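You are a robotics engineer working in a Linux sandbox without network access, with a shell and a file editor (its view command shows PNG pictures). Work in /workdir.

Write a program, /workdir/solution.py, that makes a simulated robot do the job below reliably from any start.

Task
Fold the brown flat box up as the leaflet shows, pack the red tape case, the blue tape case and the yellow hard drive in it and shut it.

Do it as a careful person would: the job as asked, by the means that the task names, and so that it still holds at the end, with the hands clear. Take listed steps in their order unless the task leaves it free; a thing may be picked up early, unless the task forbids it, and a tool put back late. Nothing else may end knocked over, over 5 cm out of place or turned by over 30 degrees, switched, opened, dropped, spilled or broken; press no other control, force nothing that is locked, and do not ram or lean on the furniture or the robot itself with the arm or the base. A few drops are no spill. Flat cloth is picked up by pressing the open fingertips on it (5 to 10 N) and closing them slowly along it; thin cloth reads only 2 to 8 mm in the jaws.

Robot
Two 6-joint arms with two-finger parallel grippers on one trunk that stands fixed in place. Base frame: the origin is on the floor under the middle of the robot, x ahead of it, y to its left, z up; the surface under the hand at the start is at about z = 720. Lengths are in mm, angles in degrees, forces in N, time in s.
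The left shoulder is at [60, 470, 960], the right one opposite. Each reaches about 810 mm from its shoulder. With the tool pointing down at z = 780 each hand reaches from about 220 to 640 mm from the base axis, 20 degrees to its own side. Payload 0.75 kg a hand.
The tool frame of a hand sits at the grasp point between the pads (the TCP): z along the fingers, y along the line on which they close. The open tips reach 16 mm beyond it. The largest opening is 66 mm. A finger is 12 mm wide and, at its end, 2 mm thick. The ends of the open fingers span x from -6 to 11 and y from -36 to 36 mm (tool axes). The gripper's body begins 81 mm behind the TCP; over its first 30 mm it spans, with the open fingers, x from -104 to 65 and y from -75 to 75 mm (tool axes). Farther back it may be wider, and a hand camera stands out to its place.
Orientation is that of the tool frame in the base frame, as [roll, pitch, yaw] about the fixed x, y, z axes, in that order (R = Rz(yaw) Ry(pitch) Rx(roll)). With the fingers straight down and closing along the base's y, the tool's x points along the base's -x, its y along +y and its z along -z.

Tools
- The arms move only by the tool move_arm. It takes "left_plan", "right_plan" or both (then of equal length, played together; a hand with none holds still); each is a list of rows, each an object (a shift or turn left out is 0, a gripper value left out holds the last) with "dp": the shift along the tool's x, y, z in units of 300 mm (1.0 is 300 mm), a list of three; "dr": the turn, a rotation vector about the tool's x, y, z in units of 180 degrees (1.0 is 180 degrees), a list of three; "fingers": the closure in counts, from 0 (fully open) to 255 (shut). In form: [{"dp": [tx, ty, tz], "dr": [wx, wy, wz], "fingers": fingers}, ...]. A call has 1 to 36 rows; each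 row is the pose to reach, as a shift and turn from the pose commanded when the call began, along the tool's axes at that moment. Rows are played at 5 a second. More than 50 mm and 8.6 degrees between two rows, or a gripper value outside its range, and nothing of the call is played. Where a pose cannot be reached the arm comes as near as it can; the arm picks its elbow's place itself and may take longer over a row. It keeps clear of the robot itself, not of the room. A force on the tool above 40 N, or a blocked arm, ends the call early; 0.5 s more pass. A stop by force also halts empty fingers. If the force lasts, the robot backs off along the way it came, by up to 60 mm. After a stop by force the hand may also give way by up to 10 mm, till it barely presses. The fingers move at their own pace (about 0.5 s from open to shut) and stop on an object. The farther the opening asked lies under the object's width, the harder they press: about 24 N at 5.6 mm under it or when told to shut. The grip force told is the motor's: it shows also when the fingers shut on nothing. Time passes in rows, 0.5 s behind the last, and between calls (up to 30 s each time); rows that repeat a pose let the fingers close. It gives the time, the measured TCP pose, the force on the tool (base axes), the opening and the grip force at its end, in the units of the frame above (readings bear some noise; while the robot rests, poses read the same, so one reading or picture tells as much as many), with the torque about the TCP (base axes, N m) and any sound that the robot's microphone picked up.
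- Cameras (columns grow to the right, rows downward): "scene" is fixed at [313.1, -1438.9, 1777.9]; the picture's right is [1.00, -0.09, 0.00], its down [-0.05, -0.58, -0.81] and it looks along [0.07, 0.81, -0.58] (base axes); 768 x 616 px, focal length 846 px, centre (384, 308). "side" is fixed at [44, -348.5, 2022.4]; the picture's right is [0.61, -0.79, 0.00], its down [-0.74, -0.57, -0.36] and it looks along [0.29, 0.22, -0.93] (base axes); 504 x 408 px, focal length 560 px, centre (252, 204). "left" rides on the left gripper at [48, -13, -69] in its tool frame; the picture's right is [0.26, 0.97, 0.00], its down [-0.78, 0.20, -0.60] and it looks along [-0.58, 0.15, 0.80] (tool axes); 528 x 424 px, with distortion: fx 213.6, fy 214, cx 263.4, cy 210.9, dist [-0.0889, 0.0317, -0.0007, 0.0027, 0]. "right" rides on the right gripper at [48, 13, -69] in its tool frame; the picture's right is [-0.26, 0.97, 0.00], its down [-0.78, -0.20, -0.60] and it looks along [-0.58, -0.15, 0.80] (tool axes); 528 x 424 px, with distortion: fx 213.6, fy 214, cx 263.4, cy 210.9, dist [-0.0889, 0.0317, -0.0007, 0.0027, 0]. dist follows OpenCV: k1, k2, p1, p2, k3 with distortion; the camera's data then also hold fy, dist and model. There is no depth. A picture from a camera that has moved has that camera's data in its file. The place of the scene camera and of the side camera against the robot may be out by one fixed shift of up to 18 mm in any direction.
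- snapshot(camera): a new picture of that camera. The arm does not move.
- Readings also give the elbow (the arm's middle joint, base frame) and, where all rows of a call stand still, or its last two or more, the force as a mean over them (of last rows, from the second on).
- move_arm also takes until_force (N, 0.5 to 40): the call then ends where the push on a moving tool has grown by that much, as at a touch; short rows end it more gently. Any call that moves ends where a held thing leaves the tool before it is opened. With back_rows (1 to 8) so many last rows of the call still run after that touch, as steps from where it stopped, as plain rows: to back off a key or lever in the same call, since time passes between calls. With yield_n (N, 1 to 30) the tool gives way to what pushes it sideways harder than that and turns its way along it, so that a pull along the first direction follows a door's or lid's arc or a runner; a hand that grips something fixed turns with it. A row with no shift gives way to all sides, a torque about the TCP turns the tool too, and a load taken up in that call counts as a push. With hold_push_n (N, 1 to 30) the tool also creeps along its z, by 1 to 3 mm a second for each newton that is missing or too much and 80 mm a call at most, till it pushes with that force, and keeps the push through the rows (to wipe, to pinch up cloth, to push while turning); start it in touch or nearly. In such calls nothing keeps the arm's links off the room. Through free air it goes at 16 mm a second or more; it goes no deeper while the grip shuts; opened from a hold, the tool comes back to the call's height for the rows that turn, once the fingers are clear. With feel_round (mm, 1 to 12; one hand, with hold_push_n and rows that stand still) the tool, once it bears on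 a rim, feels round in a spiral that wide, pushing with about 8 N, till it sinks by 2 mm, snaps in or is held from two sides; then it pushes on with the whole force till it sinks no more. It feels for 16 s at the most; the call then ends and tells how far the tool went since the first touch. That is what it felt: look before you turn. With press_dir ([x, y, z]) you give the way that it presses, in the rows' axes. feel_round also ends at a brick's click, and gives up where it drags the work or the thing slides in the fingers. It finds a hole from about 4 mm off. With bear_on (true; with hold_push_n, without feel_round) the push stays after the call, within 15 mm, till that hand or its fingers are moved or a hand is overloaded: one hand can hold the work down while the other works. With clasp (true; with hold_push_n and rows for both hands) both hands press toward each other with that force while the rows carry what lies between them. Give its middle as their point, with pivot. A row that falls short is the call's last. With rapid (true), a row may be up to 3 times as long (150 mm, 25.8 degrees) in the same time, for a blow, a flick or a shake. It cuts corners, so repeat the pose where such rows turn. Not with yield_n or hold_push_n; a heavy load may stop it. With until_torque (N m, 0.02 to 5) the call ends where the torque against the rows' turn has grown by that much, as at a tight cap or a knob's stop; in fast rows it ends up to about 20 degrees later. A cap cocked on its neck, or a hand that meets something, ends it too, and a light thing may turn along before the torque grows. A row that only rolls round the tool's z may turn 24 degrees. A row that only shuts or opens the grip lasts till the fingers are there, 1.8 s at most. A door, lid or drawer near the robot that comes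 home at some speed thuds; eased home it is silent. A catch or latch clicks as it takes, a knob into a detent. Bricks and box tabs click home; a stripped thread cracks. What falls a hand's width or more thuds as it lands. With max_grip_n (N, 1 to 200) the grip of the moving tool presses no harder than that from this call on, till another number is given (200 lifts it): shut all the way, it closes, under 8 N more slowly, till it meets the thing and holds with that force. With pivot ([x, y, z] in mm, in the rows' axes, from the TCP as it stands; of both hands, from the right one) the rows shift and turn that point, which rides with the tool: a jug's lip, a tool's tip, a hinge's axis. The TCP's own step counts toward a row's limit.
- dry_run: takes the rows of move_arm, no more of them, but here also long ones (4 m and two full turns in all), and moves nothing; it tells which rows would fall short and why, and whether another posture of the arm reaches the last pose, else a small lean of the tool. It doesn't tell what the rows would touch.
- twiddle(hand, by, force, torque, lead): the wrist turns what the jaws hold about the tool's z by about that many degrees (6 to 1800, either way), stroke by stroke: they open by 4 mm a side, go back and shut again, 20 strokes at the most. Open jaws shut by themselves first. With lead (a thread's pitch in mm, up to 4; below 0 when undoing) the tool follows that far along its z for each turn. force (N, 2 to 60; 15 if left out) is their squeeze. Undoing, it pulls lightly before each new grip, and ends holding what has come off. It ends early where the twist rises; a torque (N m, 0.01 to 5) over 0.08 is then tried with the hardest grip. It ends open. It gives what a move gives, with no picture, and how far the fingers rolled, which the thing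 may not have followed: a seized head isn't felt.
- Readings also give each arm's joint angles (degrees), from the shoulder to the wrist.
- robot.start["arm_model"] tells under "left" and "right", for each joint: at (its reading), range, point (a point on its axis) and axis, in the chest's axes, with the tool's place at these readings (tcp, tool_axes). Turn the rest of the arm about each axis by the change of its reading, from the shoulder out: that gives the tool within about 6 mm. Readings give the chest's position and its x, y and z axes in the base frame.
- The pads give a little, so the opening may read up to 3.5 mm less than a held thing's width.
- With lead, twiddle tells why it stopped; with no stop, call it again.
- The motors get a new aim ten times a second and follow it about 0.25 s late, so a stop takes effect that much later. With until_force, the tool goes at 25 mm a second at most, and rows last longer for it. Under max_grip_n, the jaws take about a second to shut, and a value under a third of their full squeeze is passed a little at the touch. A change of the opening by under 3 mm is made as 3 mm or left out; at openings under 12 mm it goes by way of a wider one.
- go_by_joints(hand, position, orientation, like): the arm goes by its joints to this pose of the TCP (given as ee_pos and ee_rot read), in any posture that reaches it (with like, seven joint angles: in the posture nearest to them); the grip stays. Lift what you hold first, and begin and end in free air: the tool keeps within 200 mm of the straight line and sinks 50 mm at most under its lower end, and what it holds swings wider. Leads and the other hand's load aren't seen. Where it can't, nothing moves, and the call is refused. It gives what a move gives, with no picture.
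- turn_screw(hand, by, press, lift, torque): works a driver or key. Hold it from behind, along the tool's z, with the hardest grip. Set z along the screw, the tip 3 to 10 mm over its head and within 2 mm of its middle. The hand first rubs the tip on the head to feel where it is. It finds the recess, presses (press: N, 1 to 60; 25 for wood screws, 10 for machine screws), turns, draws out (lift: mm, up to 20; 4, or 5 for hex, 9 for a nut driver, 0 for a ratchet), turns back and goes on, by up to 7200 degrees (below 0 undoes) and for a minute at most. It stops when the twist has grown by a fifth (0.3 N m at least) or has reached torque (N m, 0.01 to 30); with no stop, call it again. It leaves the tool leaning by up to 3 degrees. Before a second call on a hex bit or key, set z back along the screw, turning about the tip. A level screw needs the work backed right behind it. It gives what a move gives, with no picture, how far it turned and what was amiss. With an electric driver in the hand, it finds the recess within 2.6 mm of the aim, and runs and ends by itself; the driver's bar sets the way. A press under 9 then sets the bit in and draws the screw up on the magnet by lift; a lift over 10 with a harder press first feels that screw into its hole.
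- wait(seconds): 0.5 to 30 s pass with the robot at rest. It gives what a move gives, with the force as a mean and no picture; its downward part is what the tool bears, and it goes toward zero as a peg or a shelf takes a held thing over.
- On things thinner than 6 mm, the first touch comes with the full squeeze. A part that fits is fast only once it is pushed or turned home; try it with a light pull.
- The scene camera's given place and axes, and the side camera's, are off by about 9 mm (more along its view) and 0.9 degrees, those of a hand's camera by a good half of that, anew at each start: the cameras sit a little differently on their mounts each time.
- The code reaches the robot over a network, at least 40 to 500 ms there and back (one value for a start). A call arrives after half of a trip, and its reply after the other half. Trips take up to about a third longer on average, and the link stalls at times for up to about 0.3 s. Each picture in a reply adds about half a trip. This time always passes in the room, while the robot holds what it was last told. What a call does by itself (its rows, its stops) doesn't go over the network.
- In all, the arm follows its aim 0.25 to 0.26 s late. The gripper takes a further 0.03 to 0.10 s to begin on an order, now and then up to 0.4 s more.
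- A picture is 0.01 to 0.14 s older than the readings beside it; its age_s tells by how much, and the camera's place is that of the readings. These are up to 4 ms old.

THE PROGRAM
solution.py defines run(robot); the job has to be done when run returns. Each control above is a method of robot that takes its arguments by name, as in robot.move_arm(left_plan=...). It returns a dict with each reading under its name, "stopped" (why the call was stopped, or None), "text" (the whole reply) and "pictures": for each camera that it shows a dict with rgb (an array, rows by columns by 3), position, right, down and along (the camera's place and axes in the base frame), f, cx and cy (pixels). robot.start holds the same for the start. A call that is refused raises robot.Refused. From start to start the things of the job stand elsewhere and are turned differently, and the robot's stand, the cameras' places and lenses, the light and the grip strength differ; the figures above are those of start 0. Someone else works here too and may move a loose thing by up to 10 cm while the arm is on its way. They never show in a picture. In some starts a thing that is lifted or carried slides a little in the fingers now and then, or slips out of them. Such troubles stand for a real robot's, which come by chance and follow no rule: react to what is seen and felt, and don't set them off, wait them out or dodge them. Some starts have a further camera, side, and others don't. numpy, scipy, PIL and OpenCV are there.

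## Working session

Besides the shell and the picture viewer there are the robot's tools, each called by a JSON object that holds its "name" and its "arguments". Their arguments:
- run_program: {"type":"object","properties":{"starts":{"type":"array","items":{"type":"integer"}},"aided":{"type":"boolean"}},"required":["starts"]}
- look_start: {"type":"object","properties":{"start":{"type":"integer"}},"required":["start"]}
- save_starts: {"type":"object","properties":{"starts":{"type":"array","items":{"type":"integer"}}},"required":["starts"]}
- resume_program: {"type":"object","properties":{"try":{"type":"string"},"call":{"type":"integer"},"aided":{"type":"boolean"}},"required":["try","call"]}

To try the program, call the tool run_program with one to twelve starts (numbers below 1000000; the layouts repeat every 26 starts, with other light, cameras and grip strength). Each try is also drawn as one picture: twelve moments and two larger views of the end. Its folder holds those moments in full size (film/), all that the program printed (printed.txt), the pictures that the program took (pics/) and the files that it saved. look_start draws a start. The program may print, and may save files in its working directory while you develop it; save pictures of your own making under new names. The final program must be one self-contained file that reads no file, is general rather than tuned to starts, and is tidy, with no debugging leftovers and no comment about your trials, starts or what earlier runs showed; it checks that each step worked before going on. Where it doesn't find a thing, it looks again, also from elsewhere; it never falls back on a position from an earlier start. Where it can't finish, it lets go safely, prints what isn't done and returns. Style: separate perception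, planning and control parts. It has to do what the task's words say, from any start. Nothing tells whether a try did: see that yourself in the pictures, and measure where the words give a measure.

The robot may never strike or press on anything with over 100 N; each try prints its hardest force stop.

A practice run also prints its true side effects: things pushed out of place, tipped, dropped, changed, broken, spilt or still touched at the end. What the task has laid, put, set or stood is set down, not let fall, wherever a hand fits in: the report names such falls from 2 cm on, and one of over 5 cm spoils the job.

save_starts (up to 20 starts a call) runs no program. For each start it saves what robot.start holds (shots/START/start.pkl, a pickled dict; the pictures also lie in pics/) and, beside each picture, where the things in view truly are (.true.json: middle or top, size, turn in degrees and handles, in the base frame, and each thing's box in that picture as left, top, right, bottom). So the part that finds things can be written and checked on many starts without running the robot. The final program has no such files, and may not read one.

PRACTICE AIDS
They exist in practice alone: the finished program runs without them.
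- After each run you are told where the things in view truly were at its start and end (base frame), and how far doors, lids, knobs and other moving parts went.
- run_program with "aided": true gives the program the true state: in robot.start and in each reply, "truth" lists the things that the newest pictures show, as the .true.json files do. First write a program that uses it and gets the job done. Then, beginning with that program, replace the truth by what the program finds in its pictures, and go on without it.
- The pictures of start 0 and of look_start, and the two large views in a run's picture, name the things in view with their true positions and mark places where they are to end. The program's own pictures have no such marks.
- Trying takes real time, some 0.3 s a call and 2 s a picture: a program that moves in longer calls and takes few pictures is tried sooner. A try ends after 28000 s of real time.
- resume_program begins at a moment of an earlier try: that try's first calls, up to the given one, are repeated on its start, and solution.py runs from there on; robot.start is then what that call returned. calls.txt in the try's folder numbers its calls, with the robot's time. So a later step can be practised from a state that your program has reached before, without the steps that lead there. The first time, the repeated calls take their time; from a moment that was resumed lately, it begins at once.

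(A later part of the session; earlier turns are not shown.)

```bash
cd /workdir; ls; wc -l src/*.py; cat solution.py; ls dev; cat dev/build.py
```

```text
dev
pics
runs
shots
solution.py
src
start0
viz
    32 src/00_head.py
   142 src/10_geometry.py
   148 src/20_arms.py
   140 src/30_box.py
   170 src/40_views.py
   267 src/42_shapes.py
   217 src/45_eyes.py
   451 src/50_motions.py
   277 src/55_choice.py
   221 src/60_control.py
   242 src/70_hands.py
   320 src/80_fold.py
    94 src/85_pack.py
    21 src/90_run.py
  2742 total
import sys; sys.path.insert(0,'/workdir/dev')
from harness import *
@guard
def run(robot):
    hands=revive(robot,'061_start0','s2');F=Folder(hands);rig=hands.rig
    rest=F.angles['front'];plan=hands.prepare(Step(list(front_plans(rest)), REAR_HOLDS));jaws=plan.style
    rig.verbose=60;rig.other=True
    F.roll_front(jaws,rest);F.seat_front(jaws)
__pycache__
box.py
build.py
calib.py
cam.py
clear.py
ctl.py
data.py
dry.py
e1.py
e2.py
e3.py
e4.py
e5.py
e6.py
ed.py
emu.py
exp.py
f1.py
f2.py
f3.py
f4.py
f5.py
f6.py
fit0.pkl
fit0.py
fit1.py
fit2.py
fit3.py
fit4.py
fit5.py
g1.py
g2.py
g3.py
g4.py
g5.py
h1.py
harness.py
kin.py
last.sh
layouts.py
lr.sh
m1.py
m2.py
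m3.py
mont.py
mp_.py
p0.py
p1.py
pv.py
see.py
show.sh
skills.py
sol.py
t.py
t1.py
t10.py
t11.py
t12.py
t13.py
t14.py
t15.py
t16.py
t17.py
t2.py
t3.py
t4.py
t5.py
t6.py
t7.py
t8.py
t9.py
t_find.py
t_leaf.py
t_ortho.py
t_sag.py
t_vary.py
v1.py
v2.py
v3.py
why.py
x1.py
import glob,sys
parts=[open(f).read().rstrip('\n') for f in sorted(glob.glob('/workdir/src/*.py'))]
text='\n\n\n'.join(p.lstrip('\n') for p in parts)+'\n'
open('/workdir/dev/sol.py','w').write(text)
if len(sys.argv)>1: open('/workdir/solution.py','w').write(text)
```

```bash
cd /workdir; cat dev/harness.py
```

```text
"""dev harness: truth in place of perception, logging, save/load"""
import sys,pickle,traceback,time
import sol
from sol import *
np.set_printoptions(precision=1,suppress=True,linewidth=220)
TRUE_NAMES={'front wall':'front','wall top':'top','inner wall':'inner','back wall':'back','lid flap':'tuck','right lid wing':'right wing','left lid wing':'left wing',
 'sideR':'right side','sideL':'left side','fearR':'right front ear','fearL':'left front ear','bearR':'right back ear','bearL':'left back ear','wingR':'right wing','wingL':'left wing'}
def short(n): return ''.join(w[0] for w in n.split()) if ' ' in n else n[:2]
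def things(truth):
    return {TRUE_NAMES.get(n,n):t for t in truth or [] for n in [t['name'].replace('brown flat box ','').replace('brown flat ','')]}
def hinge_mid(n):
    p=PANELS[n];ax=np.abs(p.axis);on=p.outline[np.abs((p.outline-p.hinge)@ax[::-1])<1]@ax
    return np.r_[np.array(p.hinge)*ax[::-1]+ax*(on.max()+on.min())/2,1.5]
class DevRig(Rig):
    calls=0;verbose=True;t=0;bias=None;other=False
    def __init__(s,robot):
        super().__init__(robot);s.known={};s.now={};s.shots=[];s.take(robot.start)
    def take(s,r):
        s.now=things(r.get('truth'));s.known.update(s.now)
    def call(s,name,**kw):
        s.calls+=1;r=super().call(name,**kw);s.last=r;s.take(r);s.t=r.get('t',getattr(s,'t',0))
        for l in r['text'].split('\n'):
            if l and not l.startswith(('t:','left_','right_','chest','left joints','right joints','taken','stops so far')): print('TEXT',s.calls,l[:200])
        for side in SIDES:
          if side+'_plan' in kw and s.verbose and name=='move_arm' and apply(s.arms[side].pose,TIP)[2]<TABLE+s.verbose: s.report(side,len(kw[side+'_plan']))
        return r
    chunk=0
    def play(s,rows,**o):
        if not s.chunk or all(apply(r.command,TIP)[2]>TABLE+s.verbose+30 for r in rows[-1].values()): return super().play(rows,**o)
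        for i in range(0,len(rows),s.chunk): super().play(rows[i:i+s.chunk],**o)
    def log(s,side,r,tag=''):
        a=s.arms[side];c=joints_for(side,a.command,a.q);T=tool_pose(side,a.q)
        Jr=np.array([rotvec(tool_pose(side,a.q+d)[:3,:3]@T[:3,:3].T) for d in np.eye(6)*1e-3]).T*1e3
        tau=jacobian(side,a.q,np.zeros(3)).T@a.force*np.degrees(1e-3)+Jr.T@np.array(r[side+'_torque'])
        s.__dict__.setdefault('data',[]).append(dict(tag=tag,side=side,cmd=c,q=a.q.copy(),tau=tau,F=a.force.copy(),aim=a.aim.copy(),sense=a.sense.copy(),load=a.load.copy(),push=a.push.copy()))
    def true_angles(s): return {n:s.known[n]['now'] for n in CREASES if n in s.known}
    def true_box(s):
        b=s.known['box'];x=np.array([*b['centre'][:2],b['yaw']]);F=panel_poses({**dict.fromkeys(CREASES,0.),**s.true_angles()})
        ns=[n for n in CREASES if 'pivot' in s.now.get(n,{}) and 'wing' not in n and 'ear' not in n]
        if len(ns)>2 and 'box' in s.now:
            P=np.array([apply(F[n],hinge_mid(n)) for n in ns]+[[0,0,1.5]]);Q=np.array([s.now[n]['pivot'] for n in ns]+[b['centre']])
            x=least_squares(lambda x:(apply(lying(x),P)-Q)[:,:2].ravel(),x).x
        return lying(x)
    def state(s):
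        b=s.known.get('box',{});a=s.true_angles();last=getattr(s,'shown',{});ch={n:v for n,v in a.items() if abs(v-last.get(n,0))>=2.5};s.shown={**last,**ch}
        p=place_of(s.true_box()).round().astype(int);moved=np.abs(wrap(p-getattr(s,'shown_at',p+9))).max()>=2;s.shown_at=p if moved else s.shown_at
        return '%s%s%s'%('B%d,%d,%d '%tuple(p) if moved else '','tilt%s '%b['tilt'] if b.get('tilt') else '',' '.join('%s=%.0f'%(short(n),v) for n,v in ch.items()))
    def report(s,side,n):
        if 'box' not in s.known: return
        a=s.arms[side];B=s.true_box();f=lambda v:'[%s]'%' '.join('%d'%round(x) for x in v);o=s.arms[OTHER[side]]
        if s.bias is not None: B=lying(place_of(B)+s.bias)
        tips=apply(inv(B)@a.pose,TIP+np.outer([-1,1],[0,a.gap/2,0]));tips=tips[np.argsort(tips[:,1])]
        print('%d %s%d %s F%s g%.0f/%.0f%s %s'%(s.calls,side[0],n,f(tips[0])+f(tips[1]) if a.gap>2 else f(tips[0]),f(a.force@B[:3,:3]),a.gap,s.last[side+'_grasp_force'],
              ' o%sF%s'%(f(apply(inv(B)@o.pose,TIP)),f(o.force@B[:3,:3])) if s.other and apply(o.pose,TIP)[2]<TABLE+50 else '',s.state()))
class TruthEyes(Eyes):
    """real survey; afterwards the truth drives and the pictures are recorded"""
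    recording=None;live=False
    def shot(s,name,picture=None):
        shot=super().shot(name,picture)
        if s.recording is not None: s.recording.append(shot)
        return shot
    def views_of(s,point):
        s.recording=[];v=super().views_of(point);s.last,s.recording=s.recording,None;return v
    def note(s,kind,arg):
        rig=s.rig;items={n:lying([*t['centre'][:2],t['yaw']],t['foot_top_z'][0]) for n,t in rig.known.items() if n in ITEM_SIZES}
        shots=[x._replace(picture={**x.picture,'rgb':cv2.imencode('.png',x.picture['rgb'])[1]}) for x in s.last]
        rig.shots.append(dict(call=rig.calls,kind=kind,arg=arg,shots=shots,scene=copy.deepcopy(replace(s.scene,bystanders={})),box=rig.true_box(),angles=rig.true_angles(),items=items,now=list(rig.now),hold=None))
        s.scene.box=rig.true_box();s.scene.angles.update(rig.true_angles());s.scene.items.update(items)
        S=s.scene;S.packed[:]=[n for n,T in S.items.items() if (np.abs((inv(S.box)@T)[:2,3])<[100,75]).all()]
        return True
    def check_box(s,views): return s.note('check',None)
    def study_box(s,views,touched):
        s.note('study',touched);print(s.rig.calls,'t%.0f'%s.rig.t,'look',*map(short,touched),s.rig.state());return True
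    def place_item(s,name,views):
        if not s.live: return super().place_item(name,views)
        s.note('item',name);S=s.scene;T=inv(S.box)@S.items[name];print(s.rig.calls,'item',name[:3],np.r_[T[:3,3],wrap(place_of(T)[2],180)].round());return True
class Watched(TruthEyes):
    """real perception drives; the truth, if there is any, is printed beside it"""
    bias=None
    def note(s,kind,arg,ok,before):
        rig=s.rig;S=s.scene;shots=[x._replace(picture={**x.picture,'rgb':cv2.imencode('.png',x.picture['rgb'])[1]}) for x in s.last];true='box' in rig.known
        items={n:lying([*t['centre'][:2],t['yaw']],t['foot_top_z'][0]) for n,t in rig.known.items() if n in ITEM_SIZES}
        rig.shots.append(dict(call=rig.calls,kind=kind,arg=arg,shots=shots,scene=before,after=s.copy(),ok=ok,box=rig.true_box() if true else S.box,angles=rig.true_angles() if true else dict(S.angles),items=items,now=list(rig.now),hold=None))
        if not true: return '',{}
        e=wrap(place_of(S.box)-place_of(rig.true_box()));s.bias=rig.bias=e if s.bias is None else s.bias
        return ('' if (np.abs(e-s.bias)<[2.5,2.5,1]).all() else 'ERR%s'%(e-s.bias).round()),rig.true_angles()
    def copy(s): return copy.deepcopy(replace(s.scene,bystanders={}))
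    def check_box(s,views):
        b=s.copy();ok=Eyes.check_box(s,views);e,_=s.note('check',None,ok,b);d=apart(b.box,s.scene.box)
        if e or not ok or d[0]>6: print(s.rig.calls,'check',ok,e,'moved %.0f'%d[0])
        return ok
    def study_box(s,views,touched):
        b=s.copy();ok=Eyes.study_box(s,views,touched);e,T=s.note('study',touched,ok,b);S=s.scene;d=apart(b.box,S.box);true=Scene(angles={**S.angles,**T})
        f=lambda n:'%s%s=%.0f'%('*'*(n in touched),short(n),S.bend(n))+('(%.0f)'%true.bend(n) if abs(true.bend(n)-S.bend(n))>4 else '')
        print(s.rig.calls,'t%.0f'%s.rig.t,*[f(n) for n in CREASES if n!='inner' and (n in touched or abs(true.bend(n)-S.bend(n))>12 or abs(b.bend(n)-S.bend(n))>8)],e,'' if ok else 'DOUBT','box %s'%place_of(S.box).round() if d[0]>8 or d[1]>3 else '');return ok
    def place_item(s,name,views):
        if not s.live: return Eyes.place_item(s,name,views)
        b=s.copy();ok=Eyes.place_item(s,name,views);s.note('item',name,ok,b);S=s.scene;g=lambda B,T:np.r_[(inv(B)@T)[:3,3],wrap(place_of(inv(B)@T)[2],180)].round()
        if name not in S.items: print(s.rig.calls,'item',name[:3],'not seen');return ok
        t=s.rig.shots[-1];a=g(S.box,S.items[name]);e=wrap(a-g(t['box'],t['items'][name]),180) if name in t['items'] else a*0
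        print(s.rig.calls,'item',name[:3],a.astype(int),'' if ok else 'NOT SEEN','ERR%s'%e if np.abs(e).max()>3 else '');return ok
def setup(robot,eyes=Watched):
    rig=DevRig(robot);rig.verbose=0;scene=Scene();return Hands(rig,eyes(rig,scene,robot.start),scene)
def survey_report(hands):
    S,E,rig=hands.scene,hands.eyes,hands.rig;c=E.calibration
    print('survey',[sum(n==k for n,*_ in c.sightings) for k in c.mounts],'greys',{k[:2]:(np.median(v,0)*100).round() for k,v in E.greys.items() if v},'offsets',c.offset('left'),c.offset('right'))
    if 'box' in rig.known: print('box err',wrap(place_of(S.box)-place_of(rig.true_box())),'items',*[np.r_[T[:3,3]+[0,0,8]-rig.known[n]['centre'],wrap(place_of(T)[2]-rig.known[n]['yaw'],180)] for n,T in S.items.items() if n in rig.known])
def chain_of(hands,first=0,last=9):
    for i,(what,step) in list(enumerate(job(hands).items()))[first:last]:
        t=time.process_time()
        try: step()
        except (Stuck,Mishap) as e:
            print('STOPPED in',what,':',e);save(hands,'stop');hands.retire();return
        except Exception: save(hands,'stop');raise
        if i==0: survey_report(hands);hands.eyes.live=True
        print('== done',what,'cpu %.0f'%(time.process_time()-t),end=' ');save(hands,'s%d'%i)
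    if last==9: hands.retire();print('FINISHED',hands.rig.state() if 'box' in hands.rig.known else '')
def save(hands,name):
    rig=hands.rig;r,shots=rig.robot,rig.shots;rig.robot=None;rig.shots=[];pickle.dump(hands,open(name+'.pkl','wb'));rig.robot=r
    hands.eyes.survey=[]
    if shots: pickle.dump(shots,open(name+'_shots.pkl','wb'))
    print('saved',name,'at call',rig.calls,'t',rig.t)
def load(robot,path):
    hands=pickle.load(open('/workdir/runs/'+path+'.pkl','rb'));hands.rig.robot=robot;hands.eyes.live=True;hands.eyes.survey=[];return hands
def guard(main):
    def run(robot):
        try: main(robot)
        except Exception: traceback.print_exc(file=sys.stdout)
        print(' '*3000)
    return run
def revive(robot,run,state='s0',worked=(),fast=()):
    """resume at any call of an aided run: calibration from its pickle, scene from the truth"""
    hands=load(robot,run+'/'+state);rig,S=hands.rig,hands.scene;rig.calls=0;rig.take(robot.start);hands.hold=None;rig.heard=''
    r=robot.move_arm(**{s+'_plan':[{'dp':[0,0,-d/300]} for d in (10,25,45)] for s in SIDES if apply(read_pose(robot.start,s),TIP)[2]<TABLE+60} or {'left_plan':[{}]})
    for s,a in rig.arms.items(): a.read(r);a.give_up();a.wanted_gap=a.gap
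    rig.resume([])
    for n in hands.eyes.fixed: rig.picture(n)
    S.box=lying(place_of(rig.true_box())+(hands.eyes.bias if hands.eyes.bias is not None else 0));S.angles.update(rig.true_angles());hands.eyes.last_angles=np.array([S.angles[n] for n in CREASES])
    S.worked|={n for n in CREASES if abs(S.angles[n])>3};S.fast|=set(fast);rig.bias=hands.eyes.bias;print('revived',rig.state());return hands
```

```bash
cd /workdir/src; cat 00_head.py 10_geometry.py 20_arms.py 30_box.py
```

```text
"""Folds a flat mailer box up, packs three things in it and shuts it, with two soft arms.

The file has five parts: models (geometry, arms, box), perception, planning, control, and the job.
Lengths are in mm, angles in degrees, forces in N.
"""
import contextlib
import copy
import functools
import heapq
import itertools
import re
from dataclasses import dataclass, field, replace
from typing import NamedTuple

import cv2
import numpy as np
from scipy.ndimage import maximum_filter
from scipy.optimize import least_squares
from scipy.spatial.distance import cdist
from scipy.spatial.transform import Rotation


class Mishap(Exception):
    """A step did not go as planned; it may be tried again after a fresh look."""


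class OutOfReach(Mishap):
    """No motion for a step is within the arms' reach."""


class Stuck(Exception):
    """The job cannot go on."""
# ======================================================================================================
# Models: geometry
# ======================================================================================================

TABLE = 720.0
TABLE_EDGE = 205.0
UP = np.array([0.0, 0.0, 1.0])


def sin(angle):
    return np.sin(np.radians(angle))


def cos(angle):
    return np.cos(np.radians(angle))


def atan2(y, x):
    return np.degrees(np.arctan2(y, x))


def wrap(angle, period=360.0):
    return (angle + period / 2) % period - period / 2


def heading(angle):
    return np.array([cos(angle), sin(angle)])


def unit(v):
    return np.asarray(v, float) / np.linalg.norm(v)


def _turn(angle, i, j):
    R = np.zeros((*np.shape(angle), 3, 3))
    R[..., i, i] = R[..., j, j] = cos(angle)
    R[..., j, i] = sin(angle)
    R[..., i, j], R[..., 3 - i - j, 3 - i - j] = -R[..., j, i], 1
    return R


def rx(angle):
    return _turn(angle, 1, 2)


def ry(angle):
    return _turn(angle, 2, 0)


def rz(angle):
    return _turn(angle, 0, 1)


def rotvec(R):
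    return np.degrees(Rotation.from_matrix(R).as_rotvec())


def from_rotvec(v):
    return cv2.Rodrigues(np.radians(np.asarray(v, float)))[0]


def axes(z, y):
    """The rotation with this z axis and a y axis as near as can be to y."""
    z = unit(z)
    y = unit(y - z * (z @ y))
    return np.column_stack([np.cross(y, z), y, z])


def pose(p=(0, 0, 0), R=None):
    T = np.eye(4)
    T[:3, 3] = p
    if R is not None:
        T[:3, :3] = R
    return T


def inv(T):
    return pose(-T[:3, :3].T @ T[:3, 3], T[:3, :3].T)


def apply(T, points):
    return np.asarray(points, float) @ T[:3, :3].T + T[:3, 3]


def shift_of(x):
    """The pose for six numbers: a shift and a rotation vector."""
    return pose(x[:3], from_rotvec(x[3:6]))


def numbers_of(T):
    return np.concatenate([T[:3, 3], rotvec(T[:3, :3])])


def blend(A, B, t):
    return pose(A[:3, 3] + (B[:3, 3] - A[:3, 3]) * t, A[:3, :3] @ from_rotvec(rotvec(A[:3, :3].T @ B[:3, :3]) * t))


def apart(A, B):
    """Distance and angle between two poses."""
    cosine = (np.sum(A[:3, :3] * B[:3, :3]) - 1) / 2
    return np.linalg.norm(A[:3, 3] - B[:3, 3]), np.degrees(np.arccos(np.clip(cosine, -1, 1)))


def raised(T, height):
    return pose(UP * height) @ T


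def lying(place, z=TABLE):
    """The pose of something that lies level at a place (x, y, yaw)."""
    return pose([place[0], place[1], z], rz(place[2]))


def place_of(T):
    return np.array([T[0, 3], T[1, 3], atan2(T[1, 0], T[0, 0])])


def grid(xs, ys, zs):
    return np.array(list(itertools.product(xs, ys, zs)), float)


def inside(polygon, points):
    x, y = points[..., 0], points[..., 1]
    hit = np.zeros(x.shape, bool)
    for (x0, y0), (x1, y1) in zip(polygon, np.roll(polygon, -1, 0)):
        if y0 != y1:
            hit ^= ((y0 > y) != (y1 > y)) & (x < x0 + (y - y0) * (x1 - x0) / (y1 - y0))
    return hit


class Block(NamedTuple):
    """A cuboid: the pose of its middle and its half sizes."""
    pose: np.ndarray
    half: np.ndarray

    @property
    def corners(self):
        return apply(self.pose, grid(*[(-1, 1)] * 3) * self.half)

    def distance(self, points):
        x, y, z = np.moveaxis(np.abs((points - self.pose[:3, 3]) @ self.pose[:3, :3]) - self.half, -1, 0)
        outside = np.sqrt(np.maximum(x, 0) ** 2 + np.maximum(y, 0) ** 2 + np.maximum(z, 0) ** 2)
        return outside + np.minimum(np.maximum(np.maximum(x, y), z), 0)
# ======================================================================================================
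# Models: the arms
# ======================================================================================================

SIDES = ("left", "right")
OTHER = {"left": "right", "right": "left"}
MIRROR = {"left": -1.0, "right": 1.0}
SHOULDER = {side: np.array([60.0, -470.0 * MIRROR[side], 960.0]) for side in SIDES}
UPPER_ARM = np.array([60.0, 0.0, 300.0])
FOREARM, HAND = 300.0, 199.8
JOINT_RANGE = np.array([[-175, 175], [-104, 70], [2, 178], [-175, 175], [-105, 126], [-175, 175]], float)
STAND = Block(pose([-30, 0, 800]), np.array([212.0, 660.0, 32.0]))
OPEN = 66.0
TIP = np.array([2.5, 0.0, 16.0])        # midway between the fingertips, in the tool frame
DOWN = np.diag([-1.0, 1.0, -1.0])


def chain(side, q):
    """Elbow, wrist and the tool's orientation at these joint angles, or at several sets of them."""
    q, m = np.moveaxis(q, -1, 0), MIRROR[side]
    R = rz(m * q[0]) @ ry(q[1])
    elbow = SHOULDER[side] + R @ UPPER_ARM
    R = R @ ry(q[2])
    return elbow, elbow + R[..., 2] * FOREARM, R @ rz(m * q[3]) @ ry(q[4]) @ rz(m * q[5])


def tool_pose(side, q):
    _, wrist, R = chain(side, q)
    return pose(wrist + R[:, 2] * HAND, R)


def solve_joints(side, T):
    """Joint angles for one tool pose or many, with the elbow up; NaN for those out of reach."""
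    m = MIRROR[side]
    x, y, z = np.moveaxis(T[..., :3, 3] - T[..., :3, 2] * HAND - SHOULDER[side], -1, 0)
    upper, crook = np.linalg.norm(UPPER_ARM), atan2(UPPER_ARM[0], UPPER_ARM[2])
    c = (x * x + y * y + z * z - upper ** 2 - FOREARM ** 2) / (2 * upper * FOREARM)
    bend = np.degrees(np.arccos(np.where(np.abs(c) <= 1, c, np.nan)))
    q1, q3 = atan2(y, x), bend + crook
    q2 = atan2(np.hypot(x, y), z) - atan2(FOREARM * sin(bend), upper + FOREARM * c) - crook
    M = np.moveaxis(ry(-q2 - q3) @ rz(-q1) @ T[..., :3, :3], (-2, -1), (0, 1))
    q4, q5, q6 = atan2(M[1, 2], M[0, 2]), atan2(np.hypot(M[0, 2], M[1, 2]), M[2, 2]), atan2(M[2, 1], -M[2, 0])
    return np.stack([m * q1, q2, q3, m * q4, q5, m * q6], -1)


def flipped(q):
    """The other posture of the wrist that gives the same tool pose."""
    return wrap(q * [1, 1, 1, 1, -1, 1] + [0, 0, 0, 180, 0, 180])


def joints_for(side, T, near=None):
    """Joint angles for a tool pose, with the wrist nearest to 'near'; None out of reach."""
    q = solve_joints(side, T)
    if np.isnan(q).any():
        return None
    return q if near is None else near + min((wrap(q - near), wrap(flipped(q) - near)), key=lambda step: np.abs(step).sum())


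def jacobian(side, q, point):
    """How far a point of the tool moves for a degree of each joint."""
    here = apply(tool_pose(side, q), point)
    return np.array([apply(tool_pose(side, q + step), point) - here for step in np.eye(6) * 1e-3]).T * 1e3


def tips_at(point, R):
    """The tool pose that has the middle between its fingertips at this point."""
    return pose(np.asarray(point, float) - R @ TIP, R)


def finger_outline(back):
    """Extent of a finger so far behind its tip: from and to along x, inner and outer face along y."""
    depths = [0, 66, 72, 88]
    return (np.interp(back, depths, [-3.5, -27, -19, -19]), np.interp(back, depths, [8.5, 29, 19, 19]),
            0.078 * back, min(1.6 + 0.42 * back, 26.0))


def _finger_skin():
    points = []
    for back in (0, 8, 16, 25, 34, 44, 55, 66, 88):
        low, high, inner, outer = finger_outline(back)
        points.append(grid((low, high), (inner, outer), [TIP[2] - back]))
    return np.vstack(points)


def _palm_skin(side):
    camera = grid((-13, 13), (-13, 13), (-10, 12)) + [52, 13 * MIRROR[side], -76]
    return np.vstack([grid((-20, 20), np.linspace(-75, 75, 7), (-73, -100)), grid((-40, 28), (-24, 24), (-90, -135)),
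                      grid((-65, -85, -105), (-23, 0, 23), (-100, -140)), grid([-116], (-23, 23), (-112, -125)),
                      grid((-28, 28), (-28, 28), (-165, -200, -225)), camera])


FINGER_SKIN = _finger_skin()
PALM_SKIN = {side: _palm_skin(side) for side in SIDES}
LINK_RADIUS = 38.0


def arm_solids(side, q, gap):
    """Sets of points whose hulls cover an arm in a picture: the two fingers first, then the palm and the links."""
    (elbow, wrist, _), T = chain(side, q), tool_pose(side, q)
    finger = np.vstack([FINGER_SKIN, grid((-30, 30), (8, 50), (-52, -75))]) + [0, gap / 2, 0]
    joints, cube = [SHOULDER[side] - 130 * UP, SHOULDER[side], elbow, wrist], grid(*[(-LINK_RADIUS, LINK_RADIUS)] * 3)
    return [apply(T, part) for part in (finger, finger * [1, -1, 1], PALM_SKIN[side])] + [
        np.vstack([a + cube, b + cube]) for a, b in zip(joints, joints[1:])]


def hand_skin(side, poses, gaps):
    """Points on the fingers and points on the palm of a hand, at all of some tool poses."""
    finger = FINGER_SKIN + np.multiply.outer(gaps, [[0, 0.5, 0]])
    return [(part @ poses[:, :3, :3].transpose(0, 2, 1) + poses[:, None, :3, 3]).reshape(-1, 3)
            for part in (np.hstack([finger, finger * [1, -1, 1]]), PALM_SKIN[side])]


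def link_points(side, way):
    """Points along the middle of the upper arm and the forearm, at all of some sets of joint angles."""
    elbow, wrist, _ = chain(side, way)
    spaced = lambda a, b, shares: (a + np.multiply.outer(shares, b - a)).reshape(-1, 3)
    return np.vstack([spaced(SHOULDER[side], elbow, np.arange(2, 7) / 6), spaced(elbow, wrist, np.arange(1, 9) / 8)])


def least_distance(points, others):
    """Between two sets of points, as far as it is under 100 mm."""
    near = lambda a, b: a[((a > b.min(0, initial=np.inf) - 100) & (a < b.max(0, initial=-np.inf) + 100)).all(1)]
    points = near(points, others)
    return cdist(points, near(others, points)).min(initial=100.0)


class ArmShape(NamedTuple):
    """Points on the skin of the fingers and of the palm, and points along the middle of the links."""
    fingers: np.ndarray
    palm: np.ndarray
    links: np.ndarray

    @classmethod
    def at(cls, side, way, gap):
        poses = np.array([tool_pose(side, q) for q in way])
        return cls(*hand_skin(side, poses, np.full(len(way), gap)), link_points(side, np.array(way)))

    @property
    def hand(self):
        return np.vstack([self.fingers, self.palm])

    def links_distance(self, other):
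        """The least distance between two arms, but for that between their hands."""
        return min(least_distance(self.links, other.hand), least_distance(other.links, self.hand),
                   least_distance(self.links, other.links) - LINK_RADIUS + 2) - LINK_RADIUS - 2

    def distance_to_arm(self, other):
        return min(self.links_distance(other), least_distance(self.hand, other.hand) - 4)
# ======================================================================================================
# Models: the box and the scene
# ======================================================================================================

CARD = 3.0


class Panel(NamedTuple):
    """A panel of the blank, in the box's frame: origin under the floor's middle, y toward the lid."""
    parent: str
    hinge: tuple            # a point of its crease
    axis: tuple             # folding up turns it about this direction
    outline: np.ndarray     # anticlockwise, as it lies in the flat blank


def _panels():
    mirrored = lambda half: [(-x, y) for x, y in reversed(half)]
    whole = lambda half: np.array(half + mirrored(half), float)
    panels = {
        "floor": Panel("", (0, 0), (1, 0), whole([(101.5, -76.5), (101.5, 76.5)])),
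        "front": Panel("floor", (0, -76.5), (-1, 0), whole([(102.8, -119.4), (102.8, -76.5)])),
        "top": Panel("front", (0, -119.4), (-1, 0), whole([(99.1, -126.3), (99.5, -119.4)])),
        "inner": Panel("top", (0, -126.3), (-1, 0), whole([(39.5, -167), (40, -169.9), (73, -169.9), (73.5, -167),
                                                           (96.3, -167), (99.1, -126.3)])),
        "back": Panel("floor", (0, 76.5), (1, 0), whole([(102.8, 76.5), (102.8, 119.6)])),
        "lid": Panel("back", (0, 119.6), (1, 0), whole([(97, 119.6), (97, 262.5)])),
        "tuck": Panel("lid", (0, 262.5), (1, 0), whole([(92.5, 262.5), (81, 299.2)])),
    }
    side = [(101.5, -73.2), (145, -73.2), (145, 73.2), (101.5, 73.2)]
    front_ear = [(105, -73.2), (105, -128.7), (132.8, -128.7), (143.1, -109), (143.1, -73.2)]
    back_ear = [(105, 73.2), (143.1, 73.2), (143.1, 104.7), (133.2, 124.7), (105, 124.7)]
    wing = [(97, 125.5), (104.5, 127.6), (111.2, 131.8), (117.6, 138.6), (123.3, 147.1), (128.4, 156),
            (132.6, 165.6), (132.6, 244.1), (97, 257.8)]
    for sign, name in ((1, "right"), (-1, "left")):
        own = lambda half: np.array(half if sign > 0 else mirrored(half), float)
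        panels[name + " side"] = Panel("floor", (sign * 101.5, 0), (0, -sign), own(side))
        panels[name + " front ear"] = Panel(name + " side", (0, -73.2), (-1, 0), own(front_ear))
        panels[name + " back ear"] = Panel(name + " side", (0, 73.2), (1, 0), own(back_ear))
        panels[name + " wing"] = Panel("lid", (sign * 97, 0), (0, -sign), own(wing))
    return panels


PANELS = _panels()
CREASES = [name for name in PANELS if name != "floor"]
EARS = [name for name in PANELS if name.endswith("ear")]
WALLS = ("left side", "right side", "front", "inner")
WALL = 44.5                 # height of the standing walls
TAB = 2.9                   # so far the tabs stand out from the inner wall


def carried_by(*creases):
    """The panels that move when these creases bend."""
    names = []
    for name in CREASES:
        if name in creases or PANELS[name].parent in names:
            names.append(name)
    return names


def crease_frame(name, along=0.0):
    """A frame under a crease of the flat blank: x out over the flap, y along the crease, z up."""
    panel = PANELS[name]
    y = -np.array([*panel.axis, 0.0])
    return pose(np.array([*panel.hinge, 0.0]) + np.abs(y) * along, np.column_stack([np.cross(y, UP), y, UP]))


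def flap_length(name):
    """From a crease to the free edge of its flap. The wall top is taken together with the inner wall."""
    frame = crease_frame(name)
    outline = PANELS["inner" if name == "top" else name].outline
    return ((outline - frame[:2, 3]) @ frame[:2, 0]).max() - TAB * (name == "top")


def panel_poses(angles):
    """For each panel, the move that takes it from the flat blank to where it is folded."""
    poses = {"floor": np.eye(4)}
    for name in CREASES:
        panel = PANELS[name]
        point = np.array([*panel.hinge, CARD / 2])
        R = from_rotvec(np.array([*panel.axis, 0.0]) * angles[name])
        poses[name] = poses[panel.parent] @ pose(point - R @ point, R)
    return poses


ITEM_SIZES = {"red tape case": (79.0, 54.0, 16.0), "blue tape case": (79.0, 54.0, 16.0),
              "yellow hard drive": (90.0, 48.0, 16.0)}
BOARD = 12.0                # the thickness of the work board


def item_block(name, foot):
    """The block of an item, from the pose of the middle of its underside."""
    half = np.array(ITEM_SIZES[name]) / 2
    return Block(foot @ pose(UP * half[2]), half)


class Clutter(NamedTuple):
    """The low things on the table, as a map of the distance to the nearest of them."""
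    corner: np.ndarray
    room: np.ndarray
    PITCH, HEIGHT = 2.5, 13.0

    def distance(self, points):
        cells = np.clip((points[..., :2] - self.corner) / self.PITCH + 0.5, 0, np.array(self.room.shape) - 1).astype(int)
        return np.hypot(self.room[cells[..., 0], cells[..., 1]], np.maximum(points[..., 2] - TABLE - self.HEIGHT, 0))


@dataclass
class Scene:
    """What is known of the things on the table."""
    box: np.ndarray = field(default_factory=lambda: np.eye(4))
    angles: dict = field(default_factory=lambda: dict.fromkeys(CREASES, 0.0))
    worked: set = field(default_factory=set)        # creases that may have moved since the box was flat
    fast: set = field(default_factory=set)          # creases that cannot move any more
    items: dict = field(default_factory=dict)       # name: pose of the middle of its underside
    packed: list = field(default_factory=list)
    bystanders: dict = field(default_factory=dict)  # name: block or map of something that has to stay where it is

    def bend(self, name):
        """The angle of a flap. The two creases of the narrow wall top count as one."""
        return self.angles[name] + self.angles["inner"] * (name == "top")

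    def panel_blocks(self, names):
        poses, blocks = panel_poses(self.angles), []
        for name in names:
            low, high = PANELS[name].outline.min(0), PANELS[name].outline.max(0)
            blocks.append(Block(self.box @ poses[name] @ pose([*(low + high) / 2, CARD / 2]),
                                np.array([*(high - low) / 2, CARD / 2])))
        return blocks

    def move_box(self, box):
        for name in self.packed:
            self.items[name] = box @ inv(self.box) @ self.items[name]
        self.box = box

    def pose_of(self, item=None):
        return self.box if item is None else self.items[item]

    def obstacles(self):
        loose = {name: item_block(name, T) for name, T in self.items.items() if name not in self.packed}
        return {**self.bystanders, **loose}
```

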